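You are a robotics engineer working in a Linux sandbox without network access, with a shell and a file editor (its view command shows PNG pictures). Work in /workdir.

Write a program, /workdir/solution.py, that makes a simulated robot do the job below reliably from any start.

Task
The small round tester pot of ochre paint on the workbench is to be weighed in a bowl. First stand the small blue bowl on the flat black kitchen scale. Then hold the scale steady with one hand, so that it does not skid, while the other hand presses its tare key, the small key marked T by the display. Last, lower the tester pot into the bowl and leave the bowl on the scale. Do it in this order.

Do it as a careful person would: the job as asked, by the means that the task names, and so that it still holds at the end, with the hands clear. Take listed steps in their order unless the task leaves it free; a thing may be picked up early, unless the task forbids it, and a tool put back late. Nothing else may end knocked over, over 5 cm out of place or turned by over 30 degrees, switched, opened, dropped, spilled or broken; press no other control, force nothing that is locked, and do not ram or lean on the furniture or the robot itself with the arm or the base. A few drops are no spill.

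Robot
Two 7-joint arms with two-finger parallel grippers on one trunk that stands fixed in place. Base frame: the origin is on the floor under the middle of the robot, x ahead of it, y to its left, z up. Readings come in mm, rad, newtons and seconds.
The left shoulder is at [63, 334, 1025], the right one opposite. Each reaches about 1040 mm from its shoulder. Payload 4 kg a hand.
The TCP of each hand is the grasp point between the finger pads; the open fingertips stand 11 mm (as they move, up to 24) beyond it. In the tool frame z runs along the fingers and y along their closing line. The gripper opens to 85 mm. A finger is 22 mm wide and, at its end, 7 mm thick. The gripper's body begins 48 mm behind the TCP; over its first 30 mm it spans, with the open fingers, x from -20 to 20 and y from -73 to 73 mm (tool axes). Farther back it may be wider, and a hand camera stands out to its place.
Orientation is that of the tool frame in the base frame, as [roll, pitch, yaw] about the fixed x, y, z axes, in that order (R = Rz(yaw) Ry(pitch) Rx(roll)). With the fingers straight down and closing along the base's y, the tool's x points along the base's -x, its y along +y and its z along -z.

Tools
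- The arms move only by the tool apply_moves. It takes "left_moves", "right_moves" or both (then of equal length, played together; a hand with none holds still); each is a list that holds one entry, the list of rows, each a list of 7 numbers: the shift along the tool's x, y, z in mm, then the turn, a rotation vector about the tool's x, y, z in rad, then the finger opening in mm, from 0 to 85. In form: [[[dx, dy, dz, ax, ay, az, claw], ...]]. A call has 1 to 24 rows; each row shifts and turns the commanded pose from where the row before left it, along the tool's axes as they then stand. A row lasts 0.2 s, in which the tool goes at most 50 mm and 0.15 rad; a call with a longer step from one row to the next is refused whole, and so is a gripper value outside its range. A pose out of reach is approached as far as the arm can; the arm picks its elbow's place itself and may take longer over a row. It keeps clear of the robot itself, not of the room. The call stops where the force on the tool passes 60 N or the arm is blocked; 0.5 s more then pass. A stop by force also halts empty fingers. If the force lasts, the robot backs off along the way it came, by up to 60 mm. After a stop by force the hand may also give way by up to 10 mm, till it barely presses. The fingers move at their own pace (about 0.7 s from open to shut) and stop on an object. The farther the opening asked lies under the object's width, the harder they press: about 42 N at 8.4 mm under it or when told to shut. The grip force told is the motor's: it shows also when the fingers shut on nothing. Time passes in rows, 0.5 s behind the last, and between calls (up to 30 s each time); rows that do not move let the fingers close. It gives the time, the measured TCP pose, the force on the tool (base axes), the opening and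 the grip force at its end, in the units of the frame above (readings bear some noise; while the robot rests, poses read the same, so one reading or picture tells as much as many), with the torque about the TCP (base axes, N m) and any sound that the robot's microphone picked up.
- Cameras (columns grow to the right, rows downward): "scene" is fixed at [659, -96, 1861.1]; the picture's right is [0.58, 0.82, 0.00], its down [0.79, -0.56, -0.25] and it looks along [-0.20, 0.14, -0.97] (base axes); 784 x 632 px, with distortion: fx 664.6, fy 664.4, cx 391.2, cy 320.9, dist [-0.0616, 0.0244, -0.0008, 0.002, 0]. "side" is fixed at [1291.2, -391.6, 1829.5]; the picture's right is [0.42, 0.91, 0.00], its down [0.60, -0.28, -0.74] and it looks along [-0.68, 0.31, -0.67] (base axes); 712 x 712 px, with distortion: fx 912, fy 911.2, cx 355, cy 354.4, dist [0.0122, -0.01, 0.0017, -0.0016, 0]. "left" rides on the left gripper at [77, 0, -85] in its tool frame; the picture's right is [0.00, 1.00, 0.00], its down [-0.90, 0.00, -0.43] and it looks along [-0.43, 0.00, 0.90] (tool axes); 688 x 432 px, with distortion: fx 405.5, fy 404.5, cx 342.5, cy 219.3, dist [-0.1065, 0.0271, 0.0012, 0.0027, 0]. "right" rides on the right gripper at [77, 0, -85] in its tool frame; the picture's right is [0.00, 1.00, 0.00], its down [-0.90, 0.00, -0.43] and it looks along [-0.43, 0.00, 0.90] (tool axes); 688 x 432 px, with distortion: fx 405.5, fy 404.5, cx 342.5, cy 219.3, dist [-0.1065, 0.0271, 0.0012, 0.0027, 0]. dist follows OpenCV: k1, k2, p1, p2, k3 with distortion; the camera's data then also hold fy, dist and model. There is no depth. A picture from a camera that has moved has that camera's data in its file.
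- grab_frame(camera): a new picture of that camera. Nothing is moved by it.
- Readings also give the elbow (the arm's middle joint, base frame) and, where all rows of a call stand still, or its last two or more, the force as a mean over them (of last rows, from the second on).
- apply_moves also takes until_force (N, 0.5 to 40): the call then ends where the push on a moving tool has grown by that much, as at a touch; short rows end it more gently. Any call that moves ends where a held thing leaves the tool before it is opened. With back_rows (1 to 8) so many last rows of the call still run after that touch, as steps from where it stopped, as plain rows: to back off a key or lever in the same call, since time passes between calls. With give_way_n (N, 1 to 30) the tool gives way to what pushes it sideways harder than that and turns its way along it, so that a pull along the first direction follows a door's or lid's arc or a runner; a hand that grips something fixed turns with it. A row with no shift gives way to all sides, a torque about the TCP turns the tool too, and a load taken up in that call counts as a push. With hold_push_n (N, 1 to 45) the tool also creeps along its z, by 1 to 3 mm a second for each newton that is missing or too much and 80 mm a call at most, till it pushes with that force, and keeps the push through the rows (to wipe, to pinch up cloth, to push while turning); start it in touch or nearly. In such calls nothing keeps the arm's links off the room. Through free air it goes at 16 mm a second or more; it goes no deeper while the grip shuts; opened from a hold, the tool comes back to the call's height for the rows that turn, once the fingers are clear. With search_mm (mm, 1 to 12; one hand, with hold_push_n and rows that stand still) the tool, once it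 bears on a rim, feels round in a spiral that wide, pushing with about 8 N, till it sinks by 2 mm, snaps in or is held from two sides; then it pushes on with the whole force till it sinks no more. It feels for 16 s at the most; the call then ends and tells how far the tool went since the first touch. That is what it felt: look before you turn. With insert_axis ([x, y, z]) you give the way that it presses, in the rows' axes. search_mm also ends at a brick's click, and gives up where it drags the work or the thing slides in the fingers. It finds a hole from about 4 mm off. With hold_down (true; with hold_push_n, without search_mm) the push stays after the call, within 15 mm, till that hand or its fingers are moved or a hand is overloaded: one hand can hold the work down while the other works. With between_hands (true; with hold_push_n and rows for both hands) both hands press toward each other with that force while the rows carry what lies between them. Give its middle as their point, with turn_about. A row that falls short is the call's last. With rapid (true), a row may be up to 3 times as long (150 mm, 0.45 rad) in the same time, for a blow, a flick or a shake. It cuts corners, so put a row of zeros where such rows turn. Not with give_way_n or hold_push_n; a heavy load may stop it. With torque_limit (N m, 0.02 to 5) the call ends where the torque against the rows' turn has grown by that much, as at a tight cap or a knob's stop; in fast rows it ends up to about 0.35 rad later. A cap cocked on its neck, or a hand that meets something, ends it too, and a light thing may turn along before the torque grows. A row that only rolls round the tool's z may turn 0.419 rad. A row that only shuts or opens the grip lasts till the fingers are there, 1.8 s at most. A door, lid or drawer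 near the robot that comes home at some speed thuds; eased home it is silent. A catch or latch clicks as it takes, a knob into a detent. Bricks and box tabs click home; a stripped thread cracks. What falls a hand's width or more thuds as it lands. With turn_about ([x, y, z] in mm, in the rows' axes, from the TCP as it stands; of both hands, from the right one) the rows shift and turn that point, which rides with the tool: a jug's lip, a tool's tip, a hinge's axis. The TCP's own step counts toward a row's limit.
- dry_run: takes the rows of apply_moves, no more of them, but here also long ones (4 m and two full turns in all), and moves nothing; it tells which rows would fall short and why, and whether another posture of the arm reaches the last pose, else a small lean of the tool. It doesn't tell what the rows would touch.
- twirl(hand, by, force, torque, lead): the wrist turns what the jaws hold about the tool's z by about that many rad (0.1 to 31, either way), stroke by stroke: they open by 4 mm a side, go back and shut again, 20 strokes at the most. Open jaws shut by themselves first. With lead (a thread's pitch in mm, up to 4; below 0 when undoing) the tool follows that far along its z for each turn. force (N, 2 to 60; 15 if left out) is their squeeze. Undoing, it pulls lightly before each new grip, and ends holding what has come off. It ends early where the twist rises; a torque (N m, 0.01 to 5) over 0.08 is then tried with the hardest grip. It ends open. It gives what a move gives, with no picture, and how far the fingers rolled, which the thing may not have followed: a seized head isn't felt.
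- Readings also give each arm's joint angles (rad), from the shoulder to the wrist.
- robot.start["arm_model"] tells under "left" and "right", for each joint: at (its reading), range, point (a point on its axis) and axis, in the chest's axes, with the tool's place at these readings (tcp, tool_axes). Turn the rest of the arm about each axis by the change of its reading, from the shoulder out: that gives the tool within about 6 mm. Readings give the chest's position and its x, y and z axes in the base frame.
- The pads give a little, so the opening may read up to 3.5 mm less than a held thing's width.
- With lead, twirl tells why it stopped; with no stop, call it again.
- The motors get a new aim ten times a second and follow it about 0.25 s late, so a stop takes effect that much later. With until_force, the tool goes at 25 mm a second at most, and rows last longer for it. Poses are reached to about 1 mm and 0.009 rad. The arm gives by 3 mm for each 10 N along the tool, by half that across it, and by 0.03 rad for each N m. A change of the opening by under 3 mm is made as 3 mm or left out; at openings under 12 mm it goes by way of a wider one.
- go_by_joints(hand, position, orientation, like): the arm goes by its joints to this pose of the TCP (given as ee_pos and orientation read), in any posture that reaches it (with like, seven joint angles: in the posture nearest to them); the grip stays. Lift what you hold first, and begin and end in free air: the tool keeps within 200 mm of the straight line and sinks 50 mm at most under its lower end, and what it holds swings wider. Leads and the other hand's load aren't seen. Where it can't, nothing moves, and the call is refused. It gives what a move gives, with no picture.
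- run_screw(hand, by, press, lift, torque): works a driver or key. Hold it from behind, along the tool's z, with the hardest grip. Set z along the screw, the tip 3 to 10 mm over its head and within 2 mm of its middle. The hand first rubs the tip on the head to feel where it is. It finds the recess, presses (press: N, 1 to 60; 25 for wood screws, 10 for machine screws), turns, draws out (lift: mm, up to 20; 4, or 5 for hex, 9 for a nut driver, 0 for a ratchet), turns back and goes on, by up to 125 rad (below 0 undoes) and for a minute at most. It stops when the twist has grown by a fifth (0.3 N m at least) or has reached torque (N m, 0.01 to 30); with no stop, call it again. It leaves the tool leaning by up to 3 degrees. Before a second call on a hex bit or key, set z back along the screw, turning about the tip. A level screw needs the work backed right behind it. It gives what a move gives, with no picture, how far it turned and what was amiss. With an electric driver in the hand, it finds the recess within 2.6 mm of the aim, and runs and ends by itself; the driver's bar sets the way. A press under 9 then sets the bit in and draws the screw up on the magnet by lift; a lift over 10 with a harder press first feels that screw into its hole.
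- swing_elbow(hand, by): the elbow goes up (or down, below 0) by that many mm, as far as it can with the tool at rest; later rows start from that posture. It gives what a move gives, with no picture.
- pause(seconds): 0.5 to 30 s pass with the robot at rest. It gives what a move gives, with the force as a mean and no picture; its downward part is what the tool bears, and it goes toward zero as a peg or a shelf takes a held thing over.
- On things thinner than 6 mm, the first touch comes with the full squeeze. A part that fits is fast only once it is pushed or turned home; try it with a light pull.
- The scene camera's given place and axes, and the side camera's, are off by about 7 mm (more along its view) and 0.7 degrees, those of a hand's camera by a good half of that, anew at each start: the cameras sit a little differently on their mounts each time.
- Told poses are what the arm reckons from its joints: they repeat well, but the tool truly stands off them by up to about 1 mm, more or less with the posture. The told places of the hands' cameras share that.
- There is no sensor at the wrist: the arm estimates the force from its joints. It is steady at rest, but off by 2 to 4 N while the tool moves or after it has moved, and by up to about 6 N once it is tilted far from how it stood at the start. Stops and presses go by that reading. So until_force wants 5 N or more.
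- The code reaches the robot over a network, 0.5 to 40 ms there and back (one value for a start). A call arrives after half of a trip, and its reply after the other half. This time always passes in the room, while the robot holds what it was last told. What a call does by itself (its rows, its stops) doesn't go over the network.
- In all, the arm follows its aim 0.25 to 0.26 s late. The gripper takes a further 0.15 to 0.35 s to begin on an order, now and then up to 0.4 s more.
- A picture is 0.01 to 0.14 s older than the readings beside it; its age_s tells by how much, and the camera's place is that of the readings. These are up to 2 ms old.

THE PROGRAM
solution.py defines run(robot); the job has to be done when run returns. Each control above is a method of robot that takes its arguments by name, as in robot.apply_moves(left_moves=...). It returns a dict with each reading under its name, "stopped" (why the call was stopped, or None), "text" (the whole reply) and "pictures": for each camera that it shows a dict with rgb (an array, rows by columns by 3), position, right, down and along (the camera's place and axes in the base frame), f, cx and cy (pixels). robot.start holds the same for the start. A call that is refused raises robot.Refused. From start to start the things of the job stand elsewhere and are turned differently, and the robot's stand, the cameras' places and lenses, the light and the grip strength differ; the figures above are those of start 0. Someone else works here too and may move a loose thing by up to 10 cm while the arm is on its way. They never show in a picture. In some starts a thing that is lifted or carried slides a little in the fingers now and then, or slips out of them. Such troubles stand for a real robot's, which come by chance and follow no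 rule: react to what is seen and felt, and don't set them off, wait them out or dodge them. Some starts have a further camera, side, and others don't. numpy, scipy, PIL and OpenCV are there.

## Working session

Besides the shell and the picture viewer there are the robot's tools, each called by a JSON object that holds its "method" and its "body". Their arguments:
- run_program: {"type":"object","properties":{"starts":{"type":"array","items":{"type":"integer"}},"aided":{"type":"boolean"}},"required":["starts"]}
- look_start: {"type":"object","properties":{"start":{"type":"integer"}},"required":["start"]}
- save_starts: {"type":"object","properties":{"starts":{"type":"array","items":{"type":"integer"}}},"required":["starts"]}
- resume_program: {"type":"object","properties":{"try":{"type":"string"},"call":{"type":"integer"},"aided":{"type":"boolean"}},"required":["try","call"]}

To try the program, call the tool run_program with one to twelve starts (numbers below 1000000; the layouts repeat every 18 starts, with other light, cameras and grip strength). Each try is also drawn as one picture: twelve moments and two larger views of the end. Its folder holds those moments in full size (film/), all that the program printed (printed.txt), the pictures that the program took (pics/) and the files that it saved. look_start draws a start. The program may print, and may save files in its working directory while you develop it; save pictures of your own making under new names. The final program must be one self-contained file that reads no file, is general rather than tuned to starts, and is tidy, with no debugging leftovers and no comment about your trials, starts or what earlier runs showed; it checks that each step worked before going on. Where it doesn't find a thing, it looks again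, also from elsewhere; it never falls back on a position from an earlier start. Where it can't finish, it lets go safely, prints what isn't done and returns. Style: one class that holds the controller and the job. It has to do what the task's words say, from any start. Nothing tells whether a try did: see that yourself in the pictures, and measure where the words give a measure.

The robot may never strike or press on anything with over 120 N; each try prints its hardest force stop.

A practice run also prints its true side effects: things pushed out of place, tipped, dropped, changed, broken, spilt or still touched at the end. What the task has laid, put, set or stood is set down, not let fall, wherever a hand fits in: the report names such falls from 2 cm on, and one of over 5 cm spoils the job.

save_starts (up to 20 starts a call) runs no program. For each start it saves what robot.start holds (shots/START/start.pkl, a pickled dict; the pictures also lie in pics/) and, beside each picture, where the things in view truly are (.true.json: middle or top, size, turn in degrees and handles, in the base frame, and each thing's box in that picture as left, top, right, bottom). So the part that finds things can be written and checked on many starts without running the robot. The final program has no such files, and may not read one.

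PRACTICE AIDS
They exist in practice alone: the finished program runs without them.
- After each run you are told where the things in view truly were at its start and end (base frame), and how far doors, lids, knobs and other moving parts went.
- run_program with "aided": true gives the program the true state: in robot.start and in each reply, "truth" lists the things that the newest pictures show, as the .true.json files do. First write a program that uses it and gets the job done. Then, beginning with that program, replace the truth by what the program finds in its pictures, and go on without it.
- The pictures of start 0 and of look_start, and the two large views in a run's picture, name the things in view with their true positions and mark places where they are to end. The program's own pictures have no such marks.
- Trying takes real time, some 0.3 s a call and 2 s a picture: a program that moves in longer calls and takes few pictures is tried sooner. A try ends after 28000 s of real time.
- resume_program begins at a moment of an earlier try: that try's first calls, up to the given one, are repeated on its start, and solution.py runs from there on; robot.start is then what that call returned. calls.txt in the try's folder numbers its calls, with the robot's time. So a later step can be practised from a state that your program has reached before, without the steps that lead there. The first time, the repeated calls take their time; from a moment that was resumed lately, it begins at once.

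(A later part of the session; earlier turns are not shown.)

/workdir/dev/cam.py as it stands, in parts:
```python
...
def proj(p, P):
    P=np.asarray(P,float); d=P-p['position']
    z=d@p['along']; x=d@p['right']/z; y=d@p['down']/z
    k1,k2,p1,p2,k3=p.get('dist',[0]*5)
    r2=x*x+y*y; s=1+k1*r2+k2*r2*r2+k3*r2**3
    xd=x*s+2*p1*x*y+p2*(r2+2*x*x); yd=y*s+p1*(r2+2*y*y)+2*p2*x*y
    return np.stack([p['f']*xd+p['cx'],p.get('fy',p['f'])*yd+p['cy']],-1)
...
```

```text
bowl_at t 16.2 [('small bowl', [676.0, -371.0, 902.0], -127.0, 0), ('kitchen scal', [572.0, 4.0, 889.0], -106.0, 0), ('tester pot', [670.0, 230.0, 907.0], 90.0, 0)] TCP [470.2, 419.4, 1090.6] [453.7, -436.2, 1057.7] w 85.2 40.5
bowl_up t 18.5 [('small bowl', [676.0, -371.0, 902.0], -127.0, 0), ('kitchen scal', [572.0, 4.0, 889.0], -106.0, 0), ('tester pot', [670.0, 230.0, 907.0], 90.0, 0)] TCP [470.2, 419.3, 1090.6] [453.7, -436.3, 1057.7] w 85.2 0.0
bowl_mid t 19.2 [('small bowl', [676.0, -371.0, 902.0], -127.0, 0), ('kitchen scal', [572.0, 4.0, 889.0], -106.0, 0), ('tester pot', [670.0, 230.0, 907.0], 90.0, 0)] TCP [470.3, 419.4, 1090.6] [454.5, -432.1, 1056.4] w 85.2 0.0
bowl_over t 20.0 [('small bowl', [676.0, -371.0, 902.0], -127.0, 0), ('kitchen scal', [572.0, 4.0, 889.0], -106.0, 0), ('tester pot', [670.0, 230.0, 907.0], 90.0, 0)] TCP [470.2, 419.4, 1090.6] [453.2, -428.3, 1054.0] w 85.2 0.0
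lost t 20.0 [('small bowl', [676.0, -371.0, 902.0], -127.0, 0), ('kitchen scal', [572.0, 4.0, 889.0], -106.0, 0), ('tester pot', [670.0, 230.0, 907.0], 90.0, 0)] TCP [470.2, 419.4, 1090.6] [453.2, -428.3, 1054.0] w 85.2 0.0

start 10: the program ran to its end; ended at 100 s after 64 calls; force stops 0; side effects: none; picture: runs/006_start10/film.png
truly, at the start (base frame, mm): small bowl middle [603.0, -280.0, 902.0], turned -8.0 degrees; kitchen scale pan top [604.0, 33.0, 898.0], turned 34.0 degrees; kitchen scale middle [614.0, 18.0, 889.0], turned 34.0 degrees; kitchen scale tare button middle [708.0, -23.0, 899.0], slid to -0.0 (shut 0.0, open 2.0); tester pot middle [670.0, 280.0, 907.0], turned 90.0 degrees; tin lid middle [670.0, 280.0, 937.0], turned 90.0 degrees
truly, at the end (base frame, mm): small bowl middle [605.0, 31.0, 920.0], turned -10.0 degrees; kitchen scale pan top [604.0, 33.0, 898.0], turned 34.0 degrees; kitchen scale middle [614.0, 18.0, 889.0], turned 34.0 degrees; kitchen scale tare button middle [708.0, -23.0, 899.0], slid to -0.0 (shut 0.0, open 2.0); tester pot middle [605.0, 31.0, 930.0], turned 90.0 degrees; tin lid middle [605.0, 31.0, 960.0], turned 90.0 degrees; painted skirting piece middle [850.0, 300.0, 891.0], turned 86.0 degrees
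truly, parts that move: kitchen scale tare button slides from 0 (shut) to 2 (open) mm: -0 at the start, -0 to 1.4 on the way, -0 at the end; batten frame left screw turns from 0 (shut) to 1440 (open) degrees: -0 at the start, -0 to -0 on the way, -0 at the end; batten frame left screw shank slides from 0 (shut) to 12 (open) mm: 0 at the start, 0 to 0 on the way, 0 at the end
0), ('tester pot', [670.0, 280.0, 907.0], 90.0, 0)] TCP [598.4, 138.7, 921.7] [691.1, -48.0, 976.2] w 0.0 0.0
   >> ['heard: click', "stopped in row 21 (right hand): the force on the tool changed by as much as was asked; the commanded pose now lies on the row's line, as far along as the tool got"]
F [0.7, 0.3, 2.6] [-1.8, -0.2, 10.0] 1.4
press t 68.8 [('small bowl', [605.0, 31.0, 920.0], -10.0, 0), ('kitchen scal', [614.0, 18.0, 889.0], 34.0, 0), ('tester pot', [670.0, 280.0, 907.0], 90.0, 0)] TCP [598.4, 138.7, 921.7] [704.9, -27.6, 923.0] w 0.0 0.0
key_after t 72.0 [('small bowl', [605.0, 31.0, 920.0], -10.0, 0), ('kitchen scal', [614.0, 18.0, 889.0], 34.0, 0), ('tester pot', [670.0, 280.0, 907.0], 90.0, 0)] TCP [598.5, 138.6, 921.7] [704.4, -27.9, 931.2] w 0.0 0.0
pot t 79.8 [('small bowl', [605.0, 31.0, 920.0], -10.0, 0), ('kitchen scal', [614.0, 18.0, 889.0], 34.0, 0), ('tester pot', [670.0, 280.0, 907.0], 90.0, 0)] TCP [669.7, 280.0, 1030.9] [468.5, -419.7, 1090.0] w 84.7 85.0
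pot_pre t 80.7 [('small bowl', [605.0, 31.0, 920.0], -10.0, 0), ('kitchen scal', [614.0, 18.0, 889.0], 34.0, 0), ('tester pot', [670.0, 280.0, 907.0], 90.0, 0)] TCP [670.0, 280.4, 969.4] [468.5, -419.7, 1089.9] w 84.7 85.0
pot_up t 85.5 [('small bowl', [605.0, 31.0, 920.0], -10.0, 0), ('kitchen scal', [614.0, 18.0, 889.0], 34.0, 0), ('tester pot', [670.0, 280.0, 938.0], 90.0, 1)] TCP [670.3, 279.9, 955.1] [468.6, -419.6, 1089.9] w 56.0 85.0
pot_mid t 89.0 [('small bowl', [605.0, 31.0, 920.0], -10.0, 0), ('kitchen scal', [614.0, 18.0, 889.0], 34.0, 0), ('tester pot', [633.0, 143.0, 984.0], 90.0, 0)] TCP [633.7, 142.0, 1002.1] [468.6, -419.7, 1089.9] w 56.0 85.0
pot_over t 90.7 [('small bowl', [605.0, 31.0, 920.0], -10.0, 0), ('kitchen scal', [614.0, 18.0, 889.0], 34.0, 0), ('tester pot', [605.0, 32.0, 984.0], 90.0, 0)] TCP [605.1, 31.0, 1001.4] [468.6, -419.6, 1089.9] w 56.0 85.0
   >> ["stopped in row 16 (left hand): the force on the tool changed by as much as was asked; the commanded pose now lies on the row's line, as far along as the tool got"]
end t 97.5 [('small bowl', [605.0, 31.0, 920.0], -10.0, 0), ('kitchen scal', [614.0, 18.0, 889.0], 34.0, 0), ('tester pot', [605.0, 31.0, 930.0], 90.0, 0)] TCP [605.0, 30.0, 1080.3] [468.6, -419.7, 1090.0] w 72.4 85.0
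end t 100.5 [('small bowl', [605.0, 31.0, 920.0], -10.0, 0), ('kitchen scal', [614.0, 18.0, 889.0], 34.0, 0), ('tester pot', [605.0, 31.0, 930.0], 90.0, 0)] TCP [469.9, 421.8, 1091.6] [468.6, -419.6, 1089.8] w 85.0 85.0

start 11: the program ran to its end; ended at 81 s after 62 calls; force stops 0; side effects: none; picture: runs/006_start11/film.png
truly, at the start (base frame, mm): small bowl middle [573.0, -428.0, 902.0], turned 51.0 degrees; kitchen scale pan top [631.0, -69.0, 898.0], turned 5.0 degrees; kitchen scale middle [633.0, -87.0, 889.0], turned 5.0 degrees; kitchen scale tare button middle [696.0, -167.0, 899.0], slid to -0.0 (shut 0.0, open 2.0); tester pot middle [670.0, 180.0, 907.0], turned 90.0 degrees; tin lid middle [670.0, 180.0, 937.0], turned 90.0 degrees
truly, at the end (base frame, mm): small bowl middle [616.0, -140.0, 920.0], turned 39.0 degrees; kitchen scale pan top [631.0, -69.0, 898.0], turned 5.0 degrees; kitchen scale middle [633.0, -87.0, 889.0], turned 5.0 degrees; kitchen scale tare button middle [696.0, -167.0, 899.0], slid to -0.0 (shut 0.0, open 2.0); tester pot middle [633.0, -47.0, 925.0], turned 91.0 degrees; tin lid middle [633.0, -47.0, 955.0], turned 91.0 degrees; filled board middle [870.0, -470.0, 890.0], turned 93.0 degrees
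truly, parts that move: kitchen scale tare button slides from 0 (shut) to 2 (open) mm: -0 at the start, -0 to 2 on the way, -0 at the end
, 27.4, 921.6] [683.4, -181.8, 1004.8] w 0.0 0.0
key_near t 45.5 [('small bowl', [631.0, -69.0, 920.0], 45.0, 0), ('kitchen scal', [633.0, -87.0, 889.0], 5.0, 0), ('tester pot', [670.0, 180.0, 907.0], 90.0, 0)] TCP [678.5, 27.4, 921.6] [696.1, -167.0, 935.1] w 0.0 0.0
   >> ['heard: click']
F [-1.7, -0.7, 9.8] [-0.1, -0.2, 9.2] 2.0
press t 50.2 [('small bowl', [631.0, -69.0, 920.0], 45.0, 0), ('kitchen scal', [633.0, -87.0, 889.0], 5.0, 0), ('tester pot', [670.0, 180.0, 907.0], 90.0, 0)] TCP [678.5, 27.4, 921.6] [696.4, -167.2, 922.2] w 0.0 0.0
key_after t 52.7 [('small bowl', [631.0, -69.0, 920.0], 45.0, 0), ('kitchen scal', [633.0, -87.0, 889.0], 5.0, 0), ('tester pot', [670.0, 180.0, 907.0], 90.0, 0)] TCP [678.5, 27.4, 921.6] [696.7, -169.0, 952.7] w 0.0 0.0
pot t 60.6 [('small bowl', [631.0, -69.0, 920.0], 45.0, 0), ('kitchen scal', [633.0, -87.0, 889.0], 5.0, 0), ('tester pot', [670.0, 180.0, 907.0], 90.0, 0)] TCP [669.4, 179.4, 1030.0] [470.1, -420.9, 1089.5] w 85.3 85.3
pot_pre t 61.5 [('small bowl', [631.0, -69.0, 920.0], 45.0, 0), ('kitchen scal', [633.0, -87.0, 889.0], 5.0, 0), ('tester pot', [670.0, 180.0, 907.0], 90.0, 0)] TCP [669.9, 180.8, 970.8] [470.0, -420.8, 1089.5] w 85.3 85.3
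pot_up t 66.7 [('small bowl', [631.0, -69.0, 920.0], 45.0, 0), ('kitchen scal', [633.0, -87.0, 889.0], 5.0, 0), ('tester pot', [670.0, 181.0, 922.0], 90.0, 0)] TCP [669.7, 180.1, 955.3] [470.1, -420.8, 1089.5] w 56.0 85.3
pot_mid t 69.9 [('small bowl', [631.0, -69.0, 920.0], 45.0, 0), ('kitchen scal', [633.0, -87.0, 889.0], 5.0, 0), ('tester pot', [648.0, 48.0, 969.0], 90.0, 12)] TCP [648.2, 43.8, 1001.6] [470.1, -420.8, 1089.5] w 56.0 85.3
pot_over t 71.4 [('small bowl', [624.0, -104.0, 920.0], 44.0, 0), ('kitchen scal', [633.0, -87.0, 889.0], 5.0, 0), ('tester pot', [637.0, -20.0, 969.0], 90.0, 12)] TCP [637.3, -24.3, 1001.6] [470.0, -420.9, 1089.5] w 56.0 85.3
   >> ["stopped in row 15 (left hand): the force on the tool changed by as much as was asked; the commanded pose now lies on the row's line, as far along as the tool got"]
end t 77.0 [('small bowl', [616.0, -140.0, 920.0], 39.0, 0), ('kitchen scal', [633.0, -87.0, 889.0], 5.0, 0), ('tester pot', [633.0, -47.0, 925.0], 91.0, 0)] TCP [632.2, -53.4, 975.2] [470.0, -420.9, 1089.5] w 72.4 85.3
end t 80.9 [('small bowl', [616.0, -140.0, 920.0], 39.0, 0), ('kitchen scal', [633.0, -87.0, 889.0], 5.0, 0), ('tester pot', [633.0, -47.0, 925.0], 91.0, 0)] TCP [469.2, 420.7, 1090.8] [470.1, -420.7, 1089.5] w 85.3 85.3

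start 12: the program ran to its end; ended at 80 s after 62 calls; force stops 0; side effects: none; picture: runs/006_start12/film.png
truly, at the start (base frame, mm): small bowl middle [610.0, -253.0, 902.0], turned -111.0 degrees; kitchen scale pan top [551.0, 36.0, 898.0], turned -120.0 degrees; kitchen scale middle [535.0, 45.0, 889.0], turned -120.0 degrees; kitchen scale tare button middle [433.0, 41.0, 899.0], slid to -0.0 (shut 0.0, open 2.0); tester pot middle [620.0, 280.0, 907.0], turned 90.0 degrees; tin lid middle [620.0, 280.0, 937.0], turned 90.0 degrees
truly, at the end (base frame, mm): small bowl middle [551.0, 34.0, 920.0], turned -114.0 degrees; kitchen scale pan top [551.0, 36.0, 898.0], turned -120.0 degrees; kitchen scale middle [535.0, 45.0, 889.0], turned -120.0 degrees; kitchen scale tare button middle [433.0, 41.0, 899.0], slid to -0.0 (shut 0.0, open 2.0); tester pot middle [552.0, 33.0, 930.0], turned 90.0 degrees; painted skirting piece middle [800.0, 300.0, 891.0], turned 86.0 degrees; filled board middle [820.0, -370.0, 890.0], turned 93.0 degrees; tin lid middle [552.0, 33.0, 960.0], turned 90.0 degrees
truly, parts that move: kitchen scale tare button slides from 0 (shut) to 2 (open) mm: -0 at the start, -0 to 1.6 on the way, -0 at the end
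.0, 280.0, 907.0], 90.0, 0)] TCP [433.1, 41.1, 935.5] [602.0, -57.9, 921.7] w 0.0 0.0
   >> ['heard: click', "stopped in row 21 (left hand): the force on the tool changed by as much as was asked; the commanded pose now lies on the row's line, as far along as the tool got"]
F [1.4, -1.2, 3.0] [-1.3, -0.6, 10.0] 1.6
press t 49.6 [('small bowl', [551.0, 34.0, 920.0], -114.0, 0), ('kitchen scal', [535.0, 45.0, 889.0], -120.0, 0), ('tester pot', [620.0, 280.0, 907.0], 90.0, 0)] TCP [433.1, 41.1, 922.7] [602.0, -57.9, 921.7] w 0.0 0.0
key_after t 52.1 [('small bowl', [551.0, 34.0, 920.0], -114.0, 0), ('kitchen scal', [535.0, 45.0, 889.0], -120.0, 0), ('tester pot', [620.0, 280.0, 907.0], 90.0, 0)] TCP [432.0, 40.9, 998.9] [602.0, -57.9, 921.7] w 0.0 0.0
pot t 59.1 [('small bowl', [551.0, 34.0, 920.0], -114.0, 0), ('kitchen scal', [535.0, 45.0, 889.0], -120.0, 0), ('tester pot', [620.0, 280.0, 907.0], 90.0, 0)] TCP [620.4, 279.8, 1031.7] [469.3, -419.5, 1089.9] w 85.1 84.7
pot_pre t 60.0 [('small bowl', [551.0, 34.0, 920.0], -114.0, 0), ('kitchen scal', [535.0, 45.0, 889.0], -120.0, 0), ('tester pot', [620.0, 280.0, 907.0], 90.0, 0)] TCP [620.1, 279.4, 969.7] [469.0, -419.6, 1089.9] w 85.1 84.7
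pot_up t 65.0 [('small bowl', [551.0, 34.0, 920.0], -114.0, 0), ('kitchen scal', [535.0, 45.0, 889.0], -120.0, 0), ('tester pot', [621.0, 279.0, 938.0], 90.0, 0)] TCP [620.5, 280.3, 955.4] [469.1, -419.6, 1089.9] w 55.9 84.7
pot_mid t 68.5 [('small bowl', [551.0, 34.0, 920.0], -114.0, 0), ('kitchen scal', [535.0, 45.0, 889.0], -120.0, 0), ('tester pot', [582.0, 144.0, 985.0], 90.0, 0)] TCP [581.7, 145.0, 1002.3] [469.1, -419.6, 1089.9] w 55.9 84.7
pot_over t 70.2 [('small bowl', [551.0, 34.0, 920.0], -114.0, 0), ('kitchen scal', [535.0, 45.0, 889.0], -120.0, 0), ('tester pot', [552.0, 33.0, 984.0], 90.0, 0)] TCP [551.5, 34.1, 1001.4] [469.1, -419.6, 1089.9] w 55.9 84.7
   >> ["stopped in row 16 (left hand): the force on the tool changed by as much as was asked; the commanded pose now lies on the row's line, as far along as the tool got"]
end t 76.9 [('small bowl', [551.0, 34.0, 920.0], -114.0, 0), ('kitchen scal', [535.0, 45.0, 889.0], -120.0, 0), ('tester pot', [552.0, 33.0, 930.0], 90.0, 0)] TCP [550.8, 33.8, 1079.5] [469.1, -419.6, 1089.9] w 72.6 84.7
end t 79.6 [('small bowl', [551.0, 34.0, 920.0], -114.0, 0), ('kitchen scal', [535.0, 45.0, 889.0], -120.0, 0), ('tester pot', [552.0, 33.0, 930.0], 90.0, 0)] TCP [468.1, 419.1, 1090.5] [469.1, -419.5, 1089.9] w 85.1 84.7
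```

```bash
cd /workdir; cat > dev/show.py <<'EOF'
import pickle,sys,numpy as np
L=pickle.load(open(sys.argv[1]+'/log.pkl','rb'))
for l in L:
    if len(sys.argv)>2 and l['tag'] not in sys.argv[2:]: continue
    r=l['read']; h=l['cam'] if l['cam'] in('left','right') else 'right'
    T=l['truth']
    tail=r['text'].split('chest axes')[1].split('\n')[1:]
    print(l['tag'],h,r['time'],r[h+'_ee_pos'],np.round(r[h+'_joint angles'],2).tolist(),'w',r[h+'_gripper_width'],'B',T['small bowl']['centre'],T['small bowl']['tilt'],str(r['stopped'])[:90],[t[:230] for t in tail if not t.startswith('stopped in')])
EOF
python3 dev/show.py runs/006_start1 rest scale bowl_at bowl_up bowl_mid bowl_over bowl_down placed; echo; python3 dev/show.py runs/006_start2 rest scale;  echo; python3 dev/show.py runs/006_start6 bowl_at bowl_up bowl_mid bowl_over bowl_down placed; echo;python3 dev/show.py runs/006_start10 key_pre key_near key_after; echo; python3 dev/show.py runs/006_start11 bowl_up bowl_mid bowl_over key_pre key_after pot_up pot_mid pot_over; python3 -c "
import pickle
for i in range(18):
    s=pickle.load(open(f'shots/{i}/start.pkl','rb')); print(i,s['left_joint angles'],s['right_joint angles'])"
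```

```text
rest left 3.1 [469.7, 420.1, 1089.1] [0.17, 0.27, 0.53, 1.44, -0.14, 1.47, 1.93] w 85.2 B [476.0, -402.0, 902.0] 0 None []
rest right 7.8 [444.4, -413.4, 1107.8] [0.61, 0.92, 2.11, 1.48, -0.88, 2.05, -3.06] w 85.2 B [476.0, -402.0, 902.0] 0 None []
scale right 8.6 [444.2, -410.5, 1106.7] [0.62, 0.92, 2.11, 1.48, -0.88, 2.05, -3.06] w 85.2 B [476.0, -402.0, 902.0] 0 None []
bowl_at right 13.8 [413.1, -401.6, 929.4] [0.69, 1.18, 2.17, 2.27, -1.2, 1.77, -3.01] w 40.4 B [476.0, -402.0, 902.0] 0 None []
bowl_up right 16.8 [412.9, -402.0, 972.0] [0.71, 1.1, 2.24, 2.18, -1.12, 1.8, -3.07] w 6.0 B [476.0, -401.0, 945.0] 1 None []
bowl_mid right 17.9 [419.7, -368.2, 969.8] [0.68, 1.29, 2.39, 2.18, -1.15, 2.05, -3.06] w 6.0 B [483.0, -367.0, 944.0] 1 None []
bowl_over right 18.7 [420.0, -366.3, 969.9] [0.69, 1.29, 2.39, 2.18, -1.15, 2.05, -3.06] w 6.0 B [483.0, -365.0, 944.0] 1 None []
bowl_down right 24.1 [418.4, -348.8, 965.2] [0.73, 1.3, 2.41, 2.22, -1.15, 2.05, -3.06] w 6.0 B [482.0, -346.0, 940.0] 2 None []
placed right 27.9 [411.1, -348.8, 984.2] [0.74, 1.25, 2.44, 2.19, -1.1, 2.06, -3.06] w 85.2 B [476.0, -346.0, 902.0] 0 None []

rest left 3.0 [470.6, 420.5, 1089.8] [-0.07, 0.26, 0.21, 1.42, -0.06, 1.47, 1.85] w 85.2 B [622.0, -519.0, 902.0] 0 None []
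rest right 6.5 [424.9, -458.7, 1107.5] [0.49, 0.92, 2.13, 1.49, -0.87, 2.05, -3.06] w 85.2 B [622.0, -519.0, 902.0] 0 None []
scale right 7.3 [424.9, -456.1, 1106.4] [0.5, 0.92, 2.13, 1.5, -0.87, 2.05, -3.06] w 85.2 B [622.0, -519.0, 902.0] 0 None []

bowl_at right 15.5 [426.4, -297.0, 929.4] [2.17, -0.91, 1.29, 2.25, 1.2, 1.28, 0.18] w 40.5 B [489.0, -297.0, 902.0] 0 None []
bowl_up right 18.4 [426.3, -297.4, 971.8] [2.13, -0.87, 1.18, 2.17, 1.1, 1.35, 0.26] w 6.5 B [490.0, -298.0, 945.0] 1 None []
bowl_mid right 20.8 [429.2, -136.4, 970.3] [2.69, -0.74, 1.47, 2.02, 1.09, 1.3, -0.01] w 6.5 B [493.0, -136.0, 944.0] 1 None []
bowl_over right 22.6 [430.4, -32.7, 971.2] [3.06, -0.77, 1.65, 1.81, 1.12, 1.37, -0.1] w 6.5 B [494.0, -32.0, 945.0] 1 None []
bowl_down right 23.5 [430.6, -31.4, 970.2] [3.06, -0.77, 1.65, 1.81, 1.12, 1.36, -0.11] w 6.5 B [494.0, -31.0, 943.0] 1 None []
placed right 27.2 [431.7, -25.1, 1039.2] [3.06, -0.74, 1.58, 1.59, 0.98, 1.53, 0.07] w 85.2 B [490.0, -31.0, 920.0] 0 None []

key_pre right 46.6 [680.1, -65.8, 1009.5] [0.39, 1.15, -0.55, 0.06, 0.54, 1.94, -0.25] w 0.0 B [605.0, 31.0, 920.0] 0 None []
key_near right 52.5 [691.1, -48.0, 976.2] [0.42, 1.21, -0.34, 0.02, 0.34, 1.9, -0.25] w 0.0 B [605.0, 31.0, 920.0] 0 None []
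key_after right 72.0 [704.4, -27.9, 931.2] [0.45, 1.25, 0.51, 0.04, -0.49, 1.83, -0.26] w 0.0 B [605.0, 31.0, 920.0] 0 None []

bowl_up right 17.7 [509.9, -427.9, 971.1] [1.93, -0.99, 1.34, 1.92, 1.17, 1.34, 0.77] w 6.4 B [573.0, -428.0, 945.0] 1 None []
bowl_mid right 20.4 [544.5, -216.7, 969.3] [2.53, -0.86, 1.56, 1.81, 1.18, 1.31, 0.36] w 5.6 B [608.0, -217.0, 941.0] 2 None []
bowl_over right 22.5 [568.0, -68.3, 971.1] [2.98, -0.9, 1.74, 1.52, 1.2, 1.39, 0.25] w 5.6 B [631.0, -68.0, 943.0] 2 None []
key_pre right 44.6 [683.4, -181.8, 1004.8] [3.06, -1.11, 1.69, 0.62, 1.2, 1.87, -0.49] w 0.0 B [631.0, -69.0, 920.0] 0 None []
key_after right 52.7 [696.7, -169.0, 952.7] [3.06, -1.18, 1.71, 0.68, 1.22, 1.78, -0.54] w 0.0 B [631.0, -69.0, 920.0] 0 None []
pot_up left 66.7 [669.7, 180.1, 955.3] [0.3, 0.84, 0.17, 0.86, -0.13, 1.44, 1.4] w 56.0 B [631.0, -69.0, 920.0] 0 None []
pot_mid left 69.9 [648.2, 43.8, 1001.6] [0.48, 0.95, 0.15, 0.48, -0.13, 1.72, 1.16] w 56.0 B [631.0, -69.0, 920.0] 0 None []
pot_over left 71.4 [637.3, -24.3, 1001.6] [0.55, 1.16, 0.14, 0.02, -0.15, 1.96, 1.02] w 56.0 B [624.0, -104.0, 920.0] 0 None []
0 [0.62, 0.209, -0.089, 1.314, 0.017, 1.62, 2.436] [0.702, -0.07, 0.23, 1.429, 0.016, 1.78, 2.676]
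1 [0.744, 0.265, 0.03, 1.098, -0.007, 1.777, 2.423] [-0.003, 0.021, 0.194, 1.461, -0.003, 1.66, -2.944]
2 [0.559, 0.518, -0.185, 0.658, 0.098, 1.972, 2.457] [-0.723, 0.08, 0.435, 1.325, -0.033, 1.745, -1.993]
3 [0.649, 0.525, -0.059, 0.771, 0.03, 1.847, 2.45] [1.902, -0.476, 1.115, 1.557, 0.436, 1.787, 2.407]
4 [0.466, 0.073, -0.094, 1.243, 0.007, 1.827, 2.581] [-0.728, 0.279, -1.353, 1.321, 0.278, 1.751, 2.574]
5 [0.271, 0.354, -0.394, 1.23, 0.134, 1.583, 2.499] [0.946, -0.037, 0.449, 1.358, 0.016, 1.815, 2.648]
6 [0.651, 0.178, -0.016, 1.363, 0.002, 1.6, 2.475] [2.056, -0.599, 1.36, 1.539, 0.593, 1.716, 2.503]
7 [0.323, 0.368, -0.347, 1.204, 0.124, 1.59, 2.492] [-1.066, 0.075, -0.077, 1.466, 0.005, 1.6, -2.152]
8 [0.473, 0.45, -0.269, 0.949, 0.117, 1.752, 2.447] [0.951, -0.047, 0.461, 1.312, 0.021, 1.871, 2.656]
9 [0.614, 0.155, -0.037, 1.339, 0.005, 1.648, 2.492] [-0.974, 0.073, 0.002, 1.461, 0.0, 1.607, -2.166]
10 [-0.065, 0.272, -0.656, 1.377, 0.164, 1.546, 2.564] [-0.909, 0.367, -1.616, 1.443, 0.368, 1.703, 2.484]
11 [0.529, 0.524, -0.305, 0.808, 0.155, 1.827, 2.386] [1.838, -0.553, 0.956, 1.538, 0.471, 1.908, 2.349]
12 [0.499, 0.12, -0.126, 1.295, 0.016, 1.73, 2.522] [0.92, -0.075, 0.426, 1.401, 0.031, 1.81, 2.655]
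13 [0.677, 0.182, 0.026, 1.211, -0.005, 1.751, 2.489] [1.447, -0.157, 0.829, 1.435, 0.119, 1.813, 2.548]
14 [0.464, 0.145, -0.199, 1.367, 0.028, 1.632, 2.482] [-0.742, 0.244, -1.292, 1.424, 0.236, 1.648, 2.62]
15 [0.81, 0.349, 0.098, 0.829, -0.035, 1.963, 2.409] [1.506, -0.215, 0.82, 1.381, 0.166, 1.904, 2.501]
16 [0.201, 0.349, -0.475, 1.25, 0.155, 1.58, 2.494] [-0.895, 0.073, 0.072, 1.477, -0.007, 1.592, -2.175]
17 [0.546, 0.229, -0.204, 1.171, 0.047, 1.742, 2.407] [1.955, -0.368, 1.293, 1.55, 0.356, 1.689, 2.505]
```

```bash
cd /workdir; python3 - <<'EOF'
import pickle,cv2,numpy as np
def get(run,tag):
    return [l for l in pickle.load(open(f'runs/{run}/log.pkl','rb')) if l['tag']==tag][0]['pic']['rgb'][:,:,::-1]
a=cv2.resize(get('006_start3','rest')[250:432,440:688],None,fx=2.6,fy=2.6,interpolation=cv2.INTER_CUBIC)
b=cv2.resize(get('006_start4','rest')[250:432,0:248],None,fx=2.6,fy=2.6,interpolation=cv2.INTER_CUBIC)
c=cv2.resize(get('006_start11','pot_mid')[250:432,220:468],None,fx=2.6,fy=2.6,interpolation=cv2.INTER_CUBIC)
top=np.hstack([a,b,c])
W=top.shape[1]
def row(lst): 
    r=np.hstack([cv2.resize(get(*x),(W//4,int(W//4*432/688)),interpolation=cv2.INTER_AREA) for x in lst]); o=np.zeros((r.shape[0],W,3),np.uint8); o[:,:r.shape[1]]=r; return o
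cv2.imwrite('/tmp/a.png',np.vstack([top,row([('006_start11','pot_up'),('006_start5','pot_over'),('006_start8','key_after'),('006_start6','key_after')]),row([('006_start11','bowl_mid'),('006_start12','hold_near'),('006_start3','scale'),('006_start4','end')])]))
EOF
```

```text
(no output)
```

View /tmp/a.png

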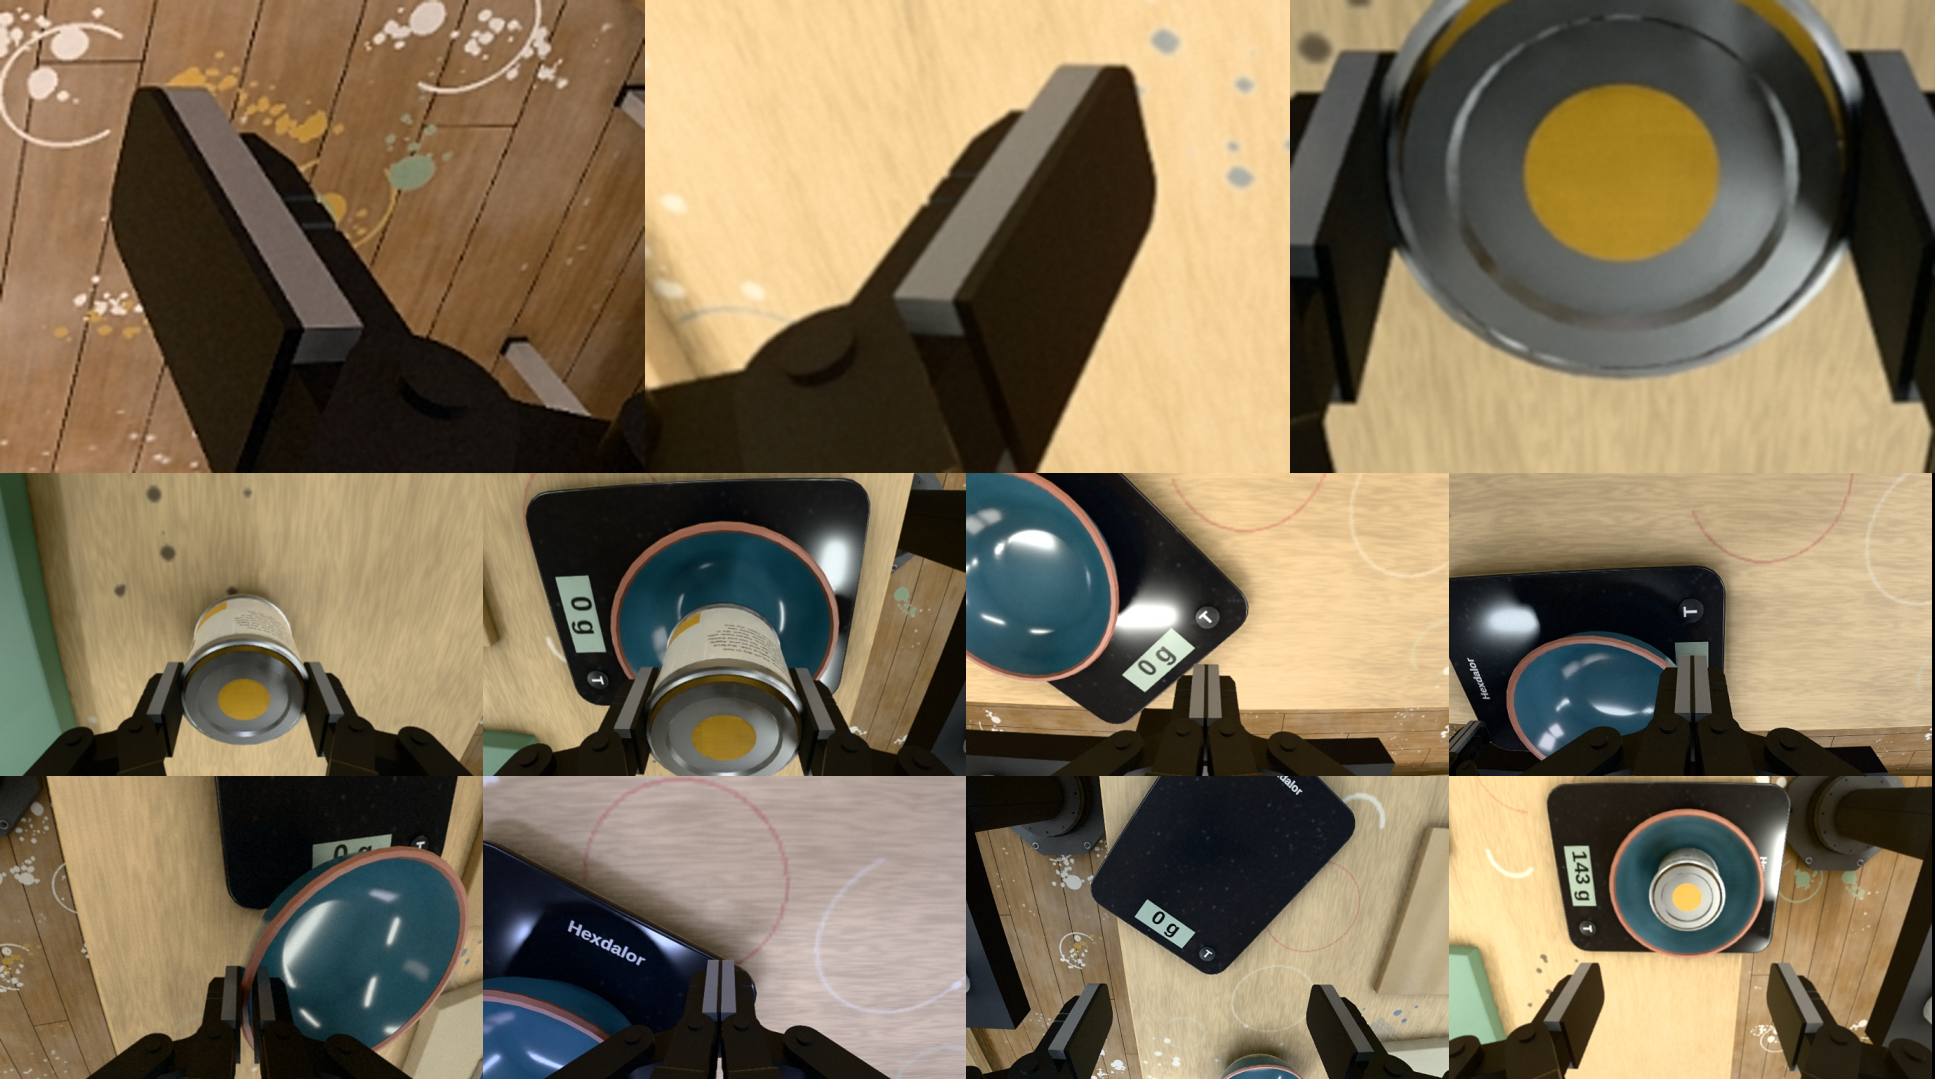

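```bash
cd /workdir; cat > dev/fit0.py <<'EOF'
import numpy as np, cv2, pickle, glob, json
from scipy.spatial.transform import Rotation as Rot
from scipy import ndimage
def frame(p=(0,0,0),R=np.eye(3)):
    T=np.eye(4); T[:3,:3]=R; T[:3,3]=p; return T
def nudge(d): return frame(d[:3],Rot.from_rotvec(d[3:]).as_matrix())
def app(T,P): return np.asarray(P,float)@T[:3,:3].T+T[:3,3]
def mkview(p):
    rgb=p['rgb'].astype(np.float32)
    ax=np.array([p['right'],p['down'],p['along']],float).T
    u,_,vt=np.linalg.svd(ax)
    b=cv2.GaussianBlur(rgb,(0,0),0.7)
    light=b.mean(2)/255
    warm=(b[...,0]-b[...,2])/255
    return dict(T=frame(p['position'],u@vt),f=np.array([p['f'],p['fy']]),c=np.array([p['cx'],p['cy']]),dist=p['dist'],ch=[light,warm],rgb=p['rgb'])
def project(v,P):
    q=app(np.linalg.inv(v['T']),P); x=q[...,0]/q[...,2]; y=q[...,1]/q[...,2]
    k1,k2,p1,p2,k3=v['dist']; r2=x*x+y*y; s=1+k1*r2+k2*r2*r2+k3*r2**3
    return np.stack([x*s+2*p1*x*y+p2*(r2+2*x*x),y*s+p1*(r2+2*y*y)+2*p2*x*y],-1)*v['f']+v['c']
def sample(poly,step):
    poly=np.array(poly,float); P=[];T=[]
    for a,b in zip(poly[:-1],poly[1:]):
        n=max(1,int(round(np.linalg.norm(b-a)/step)))
        for i in range(n): P.append(a+(b-a)*(i+.5)/n); T.append((b-a)/np.linalg.norm(b-a))
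    return np.array(P),np.array(T)
def edges(v,P,Tn,ch,reach):
    uv=project(v,P); t=project(v,P+Tn*0.5)-uv; t/=np.linalg.norm(t,axis=1,keepdims=True)
    n=np.stack([t[:,1],-t[:,0]],1)
    s=np.arange(-reach-1,reach+1.01,0.5)
    g=(uv[:,None]+n[:,None]*s[None,:,None]).astype(np.float32)
    prof=np.mean([cv2.remap(v['ch'][ch],(g+k*t[:,None]).astype(np.float32),None,cv2.INTER_LINEAR,borderMode=cv2.BORDER_REPLICATE) for k in(-1,0,1)],0)
    d=prof[:,4:]-prof[:,:-4]; s=s[2:-2]
    i=np.clip(d.argmax(1),1,len(s)-2); r=np.arange(len(P))
    a,b,c=d[r,i-1],d[r,i],d[r,i+1]
    off=s[i]+0.5*np.clip(0.5*(a-c)/np.minimum(a-2*b+c,-1e-9),-1,1)
    H,W=v['rgb'].shape[:2]
    ok=(uv[:,0]>3)&(uv[:,0]<W-4)&(uv[:,1]>3)&(uv[:,1]<H-4)&(b>0.04)
    return uv+n*off[:,None],n,ok,b
def fit(v,fn,x0,sig,reaches=(20,12,6,3,2)):
    x=np.array(x0,float); sig=np.array(sig,float)
    for reach in reaches:
        E=[edges(v,P,Tn,ch,reach) for P,Tn,ch in fn(x)]
        q,n,ok=[np.concatenate([e[k] for e in E]) for k in range(3)]
        res=lambda x:((project(v,np.concatenate([a[0] for a in fn(x)]))-q)*n).sum(1)
        for it in range(5):
            r=res(x); J=np.stack([(res(x+e*s*1e-3)-r)/1e-3 for e,s in zip(np.eye(len(x)),sig)],1)
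            w=ok/(1+(r/max(0.5,reach/2/(it+1)))**2)**2/1.0
            x=x-sig*np.linalg.solve(J.T@(J*w[:,None])+np.eye(len(x)),J.T@(w*r)+(x-x0)/sig)
    return x,res(x),ok,q
EOF
cat > dev/calfing.py <<'EOF'
import sys; sys.path.insert(0,'dev')
from fit0 import *
CAM=frame([77,0,-85])
def fingers(w,g):
    h=w/2+g['dy']; X=g['X']; tip=g['tip']; out=[]
    lines=[[(X-1.5,h,tip),(-X+1.5,h,tip)],[(-X,h,tip-3),(-X,h,tip-34)],[(X,h+6,tip),(X,h+.8,tip)],[(X,h+g['rub'],tip-35),(X,h+g['rub'],tip-3)]]
    res=[]
    for l in lines:
        PP=[];TT=[]
        for sg in (1,-1):
            a=np.array(l)*[1,sg,1]
            P,T=sample(a,1.0); PP.append(P);TT.append(-T*sg)
        res.append((np.concatenate(PP),np.concatenate(TT)))
    return res
def calib(p,tool,w,g):
    v=mkview(p); F=fingers(w,g)
    def fn(x):
        T=tool@CAM@nudge(x)@np.linalg.inv(CAM)
        return [(app(T,P),Tn@T[:3,:3].T,0) for P,Tn in F]
    x,r,ok,q=fit(v,fn,np.zeros(6),[3,3,3,.002,.002,.004],(24,16,8,4,2))
    return x,r,ok,q,F,v,fn
if __name__=='__main__':
    g=dict(dy=0,X=11,tip=11,rub=1.5)
    X=[];ims=[];RS=[]
    for i in range(38):
        s=pickle.load(open(f'shots/{i}/start.pkl','rb'))
        for h in('left','right'):
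            tool=frame(s[h+'_ee_pos'],Rot.from_euler('xyz',s[h+'_orientation']).as_matrix())
            x,r,ok,q,F,v,fn=calib(s['pictures'][h],tool,85.2,g)
            good=(ok&(abs(r)<1)).mean()
            idx=np.cumsum([0]+[len(f[0]) for f in F])
            sg=np.concatenate([np.ones(len(f[0])) for f in F])
            if good>0.6: X.append(x); RS.append([np.median(r[a:b][ok[a:b]]) for a,b in zip(idx[:-1],idx[1:])])
            if i<3:
                im=cv2.resize(v['rgb'][250:,:,::-1],None,fx=2,fy=2,interpolation=cv2.INTER_CUBIC)
                for u in project(v,np.concatenate([a[0] for a in fn(x)])): cv2.circle(im,(int(u[0]*2+1),int((u[1]-250)*2+1)),1,(0,0,255),-1)
                ims.append(im)
                print(i,h,x.round(3),good)
    X=np.array(X); print(len(X),X.mean(0).round(3),X.std(0).round(3),np.median(RS,0))
    cv2.imwrite('/tmp/a.png',np.vstack(ims[:3]))
EOF
python3 dev/calfing.py
```

```text
0 left [-8.240e-01 -4.408e+00  2.384e+00 -0.000e+00  0.000e+00  2.000e-03] 0.9195402298850575
0 right [ 4.948  0.647 -4.73   0.    -0.     0.   ] 0.39655172413793105
1 left [-8.480e-01  7.220e-01 -2.932e+00  0.000e+00  0.000e+00 -1.000e-03] 0.8505747126436781
1 right [-3.59e-01 -7.70e-02  1.80e+00  3.00e-03 -0.00e+00 -1.00e-03] 0.9425287356321839
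2 left [ 4.780e-01 -5.830e-01  1.578e+00  1.000e-03  0.000e+00  2.000e-03] 0.9310344827586207
2 right [-2.591e+00 -1.603e+00  6.690e-01 -2.000e-03 -0.000e+00  3.000e-03] 0.8735632183908046
73 [ 0.524  0.033 -0.561  0.    -0.     0.   ] [2.641e+00 2.201e+00 4.161e+00 1.000e-03 0.000e+00 2.000e-03] [0.01573485 0.16475652        nan 0.08115923]
numpy/_core/fromnumeric.py:3860: RuntimeWarning: Mean of empty slice.
  return _methods._mean(a, axis=axis, dtype=dtype,
numpy/_core/_methods.py:144: RuntimeWarning: invalid value encountered in scalar divide
  ret = ret.dtype.type(ret / rcount)
```

View /tmp/a.png

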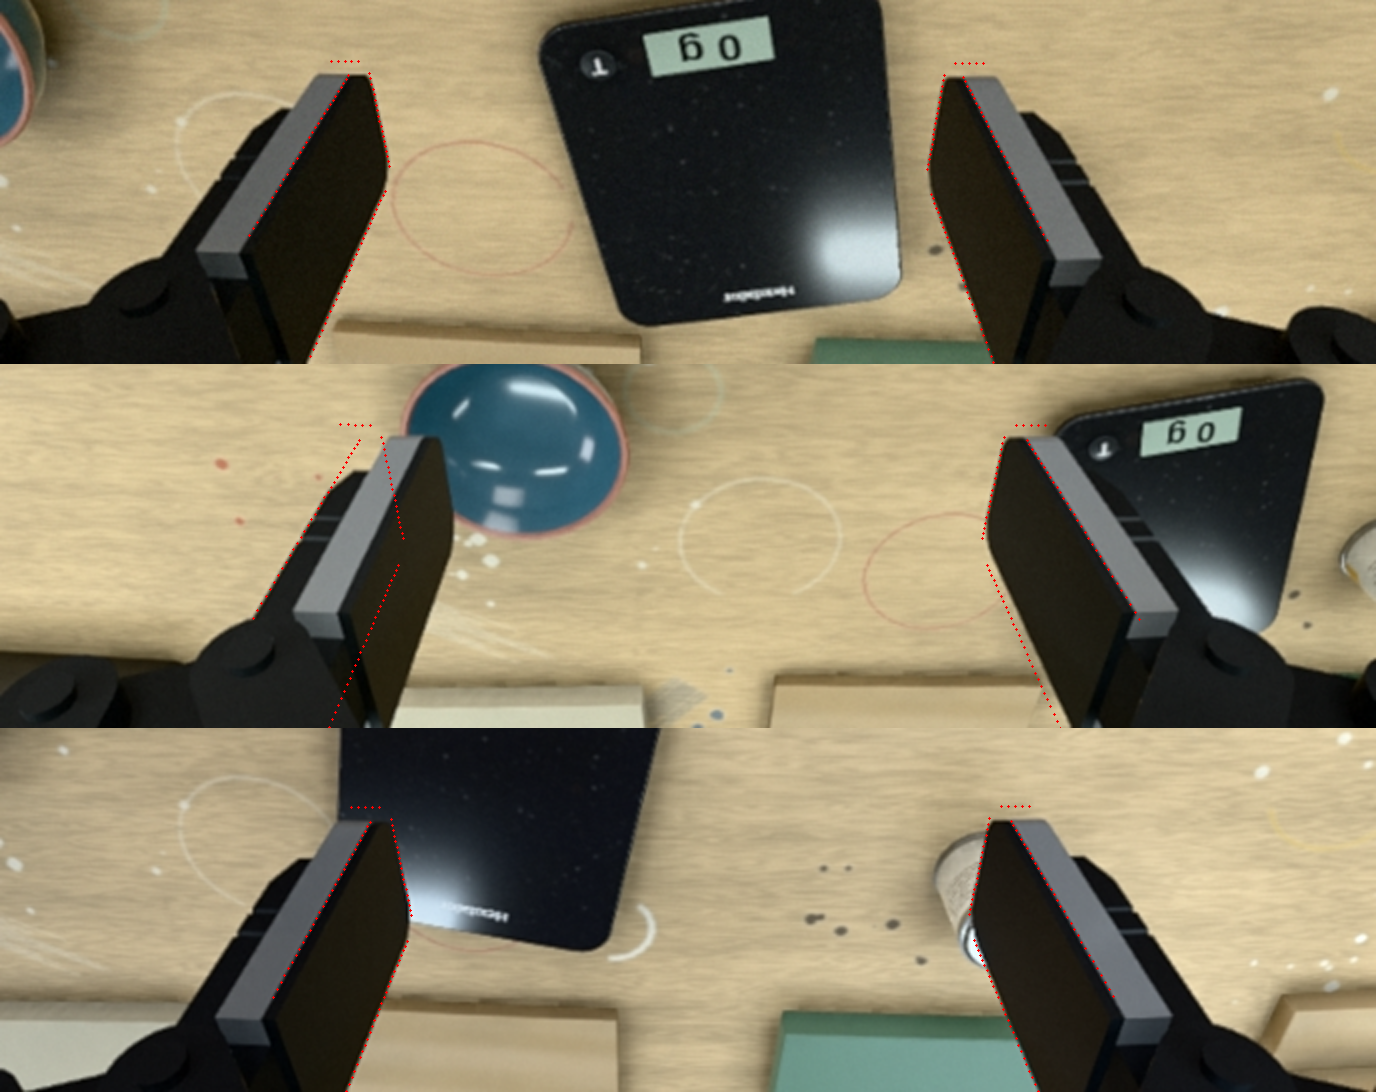

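```bash
cd /workdir; cat > dev/calfing.py <<'EOF'
import sys; sys.path.insert(0,'dev')
from fit0 import *
CAM=frame([77,0,-85])
def fingers(w,g):
    h=w/2+g['dy']; X=g['X']; tip=g['tip']; out=[]
    lines=[[(X-1.5,h,tip),(-X+1.5,h,tip)],[(-X,h,tip-3),(-X,h,tip-34)],[(X,h+1,tip+g['t2']),(X,h+6,tip+g['t2'])],[(X,h+g['rub'],tip-35),(X,h+g['rub'],tip-3)],[(X,h+7,tip-g['len']),(X,h+2.5,tip-g['len'])][::-1]]
    res=[]
    for k,l in enumerate(lines):
        PP=[];TT=[]
        for sg in (1,-1):
            a=np.array(l)*[1,sg,1]
            P,T=sample(a,0.5 if k in(2,4) else 1.5); PP.append(P);TT.append(-T*sg*(-1 if k in (2,4) else 1))
        res.append((np.concatenate(PP),np.concatenate(TT)))
    return res
def calib(p,tool,w,g):
    v=mkview(p); F=fingers(w,g)
    def fn(x):
        T=tool@CAM@nudge(x)@np.linalg.inv(CAM)
        return [(app(T,P),Tn@T[:3,:3].T,0) for P,Tn in F]
    P=np.concatenate([a[0] for a in fn(np.zeros(6))]); Tn=np.concatenate([a[1] for a in fn(np.zeros(6))])
    uv=project(v,P); t=project(v,P+Tn*0.5)-uv; t/=np.linalg.norm(t,axis=1,keepdims=True); n=np.stack([t[:,1],-t[:,0]],1)
    G=np.stack(np.meshgrid(np.arange(-10,10.1,1),np.arange(-8,8.1,1),np.arange(-14,14.1,2)),-1).reshape(-1,3)
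    U=project(v,P[None]+(G@tool[:3,:3].T)[:,None]).astype(np.float32)
    im=cv2.GaussianBlur(v['ch'][0],(0,0),1.5)
    d=cv2.remap(im,(U+3*n).astype(np.float32),None,1,borderMode=cv2.BORDER_REPLICATE)-cv2.remap(im,(U-3*n).astype(np.float32),None,1,borderMode=cv2.BORDER_REPLICATE)
    x0=np.r_[G[np.clip(d,0,0.15).sum(1).argmax()],0,0,0]
    x,r,ok,q=fit(v,fn,x0,[5,5,5,.001,.001,.004],(6,4,2))
    return x,r,ok,q,F,v,fn
G0=dict(dy=0,X=11,tip=11,rub=1.5,t2=0,len=37.5)
if __name__=='__main__':
  for g in [G0]:
    X=[];ims=[];RS=[];GG=[]
    for i in range(38):
        s=pickle.load(open(f'shots/{i}/start.pkl','rb'))
        for h in('left','right'):
            tool=frame(s[h+'_ee_pos'],Rot.from_euler('xyz',s[h+'_orientation']).as_matrix())
            x,r,ok,q,F,v,fn=calib(s['pictures'][h],tool,85.2,g)
            good=(ok&(abs(r)<1)).mean(); GG.append(good)
            idx=np.cumsum([0]+[len(f[0]) for f in F])
            if good>0.5: X.append(x); RS.append([np.median(r[a:b][ok[a:b]]) for a,b in zip(idx[:-1],idx[1:])])
            if i<3:
                im=cv2.resize(v['rgb'][250:,:,::-1],None,fx=2,fy=2,interpolation=cv2.INTER_CUBIC)
                for u in project(v,np.concatenate([a[0] for a in fn(x)])): cv2.circle(im,(int(u[0]*2+1),int((u[1]-250)*2+1)),1,(0,0,255),-1)
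                ims.append(im)
    np.set_printoptions(suppress=True)
    X=np.array(X); print(len(X),X.mean(0).round(4),X.std(0).round(4),np.nanmedian(RS,0),np.sort(GG).round(2)[:20])
    cv2.imwrite('/tmp/a.png',np.vstack(ims[:2]))
EOF
python3 dev/calfing.py 2>&1 | grep -v Warn
```

```text
  return _methods._mean(a, axis=axis, dtype=dtype,
  ret = ret.dtype.type(ret / rcount)
76 [ 0.3359 -0.0024 -1.08    0.     -0.      0.0004] [2.8211 2.4235 4.3353 0.0004 0.0001 0.0031] [ 0.01842701  0.15337863  0.00368067  0.08817494 -0.04904601] [0.51 0.56 0.56 0.6  0.6  0.61 0.61 0.61 0.64 0.64 0.64 0.64 0.64 0.65
 0.65 0.66 0.66 0.66 0.67 0.68]
```

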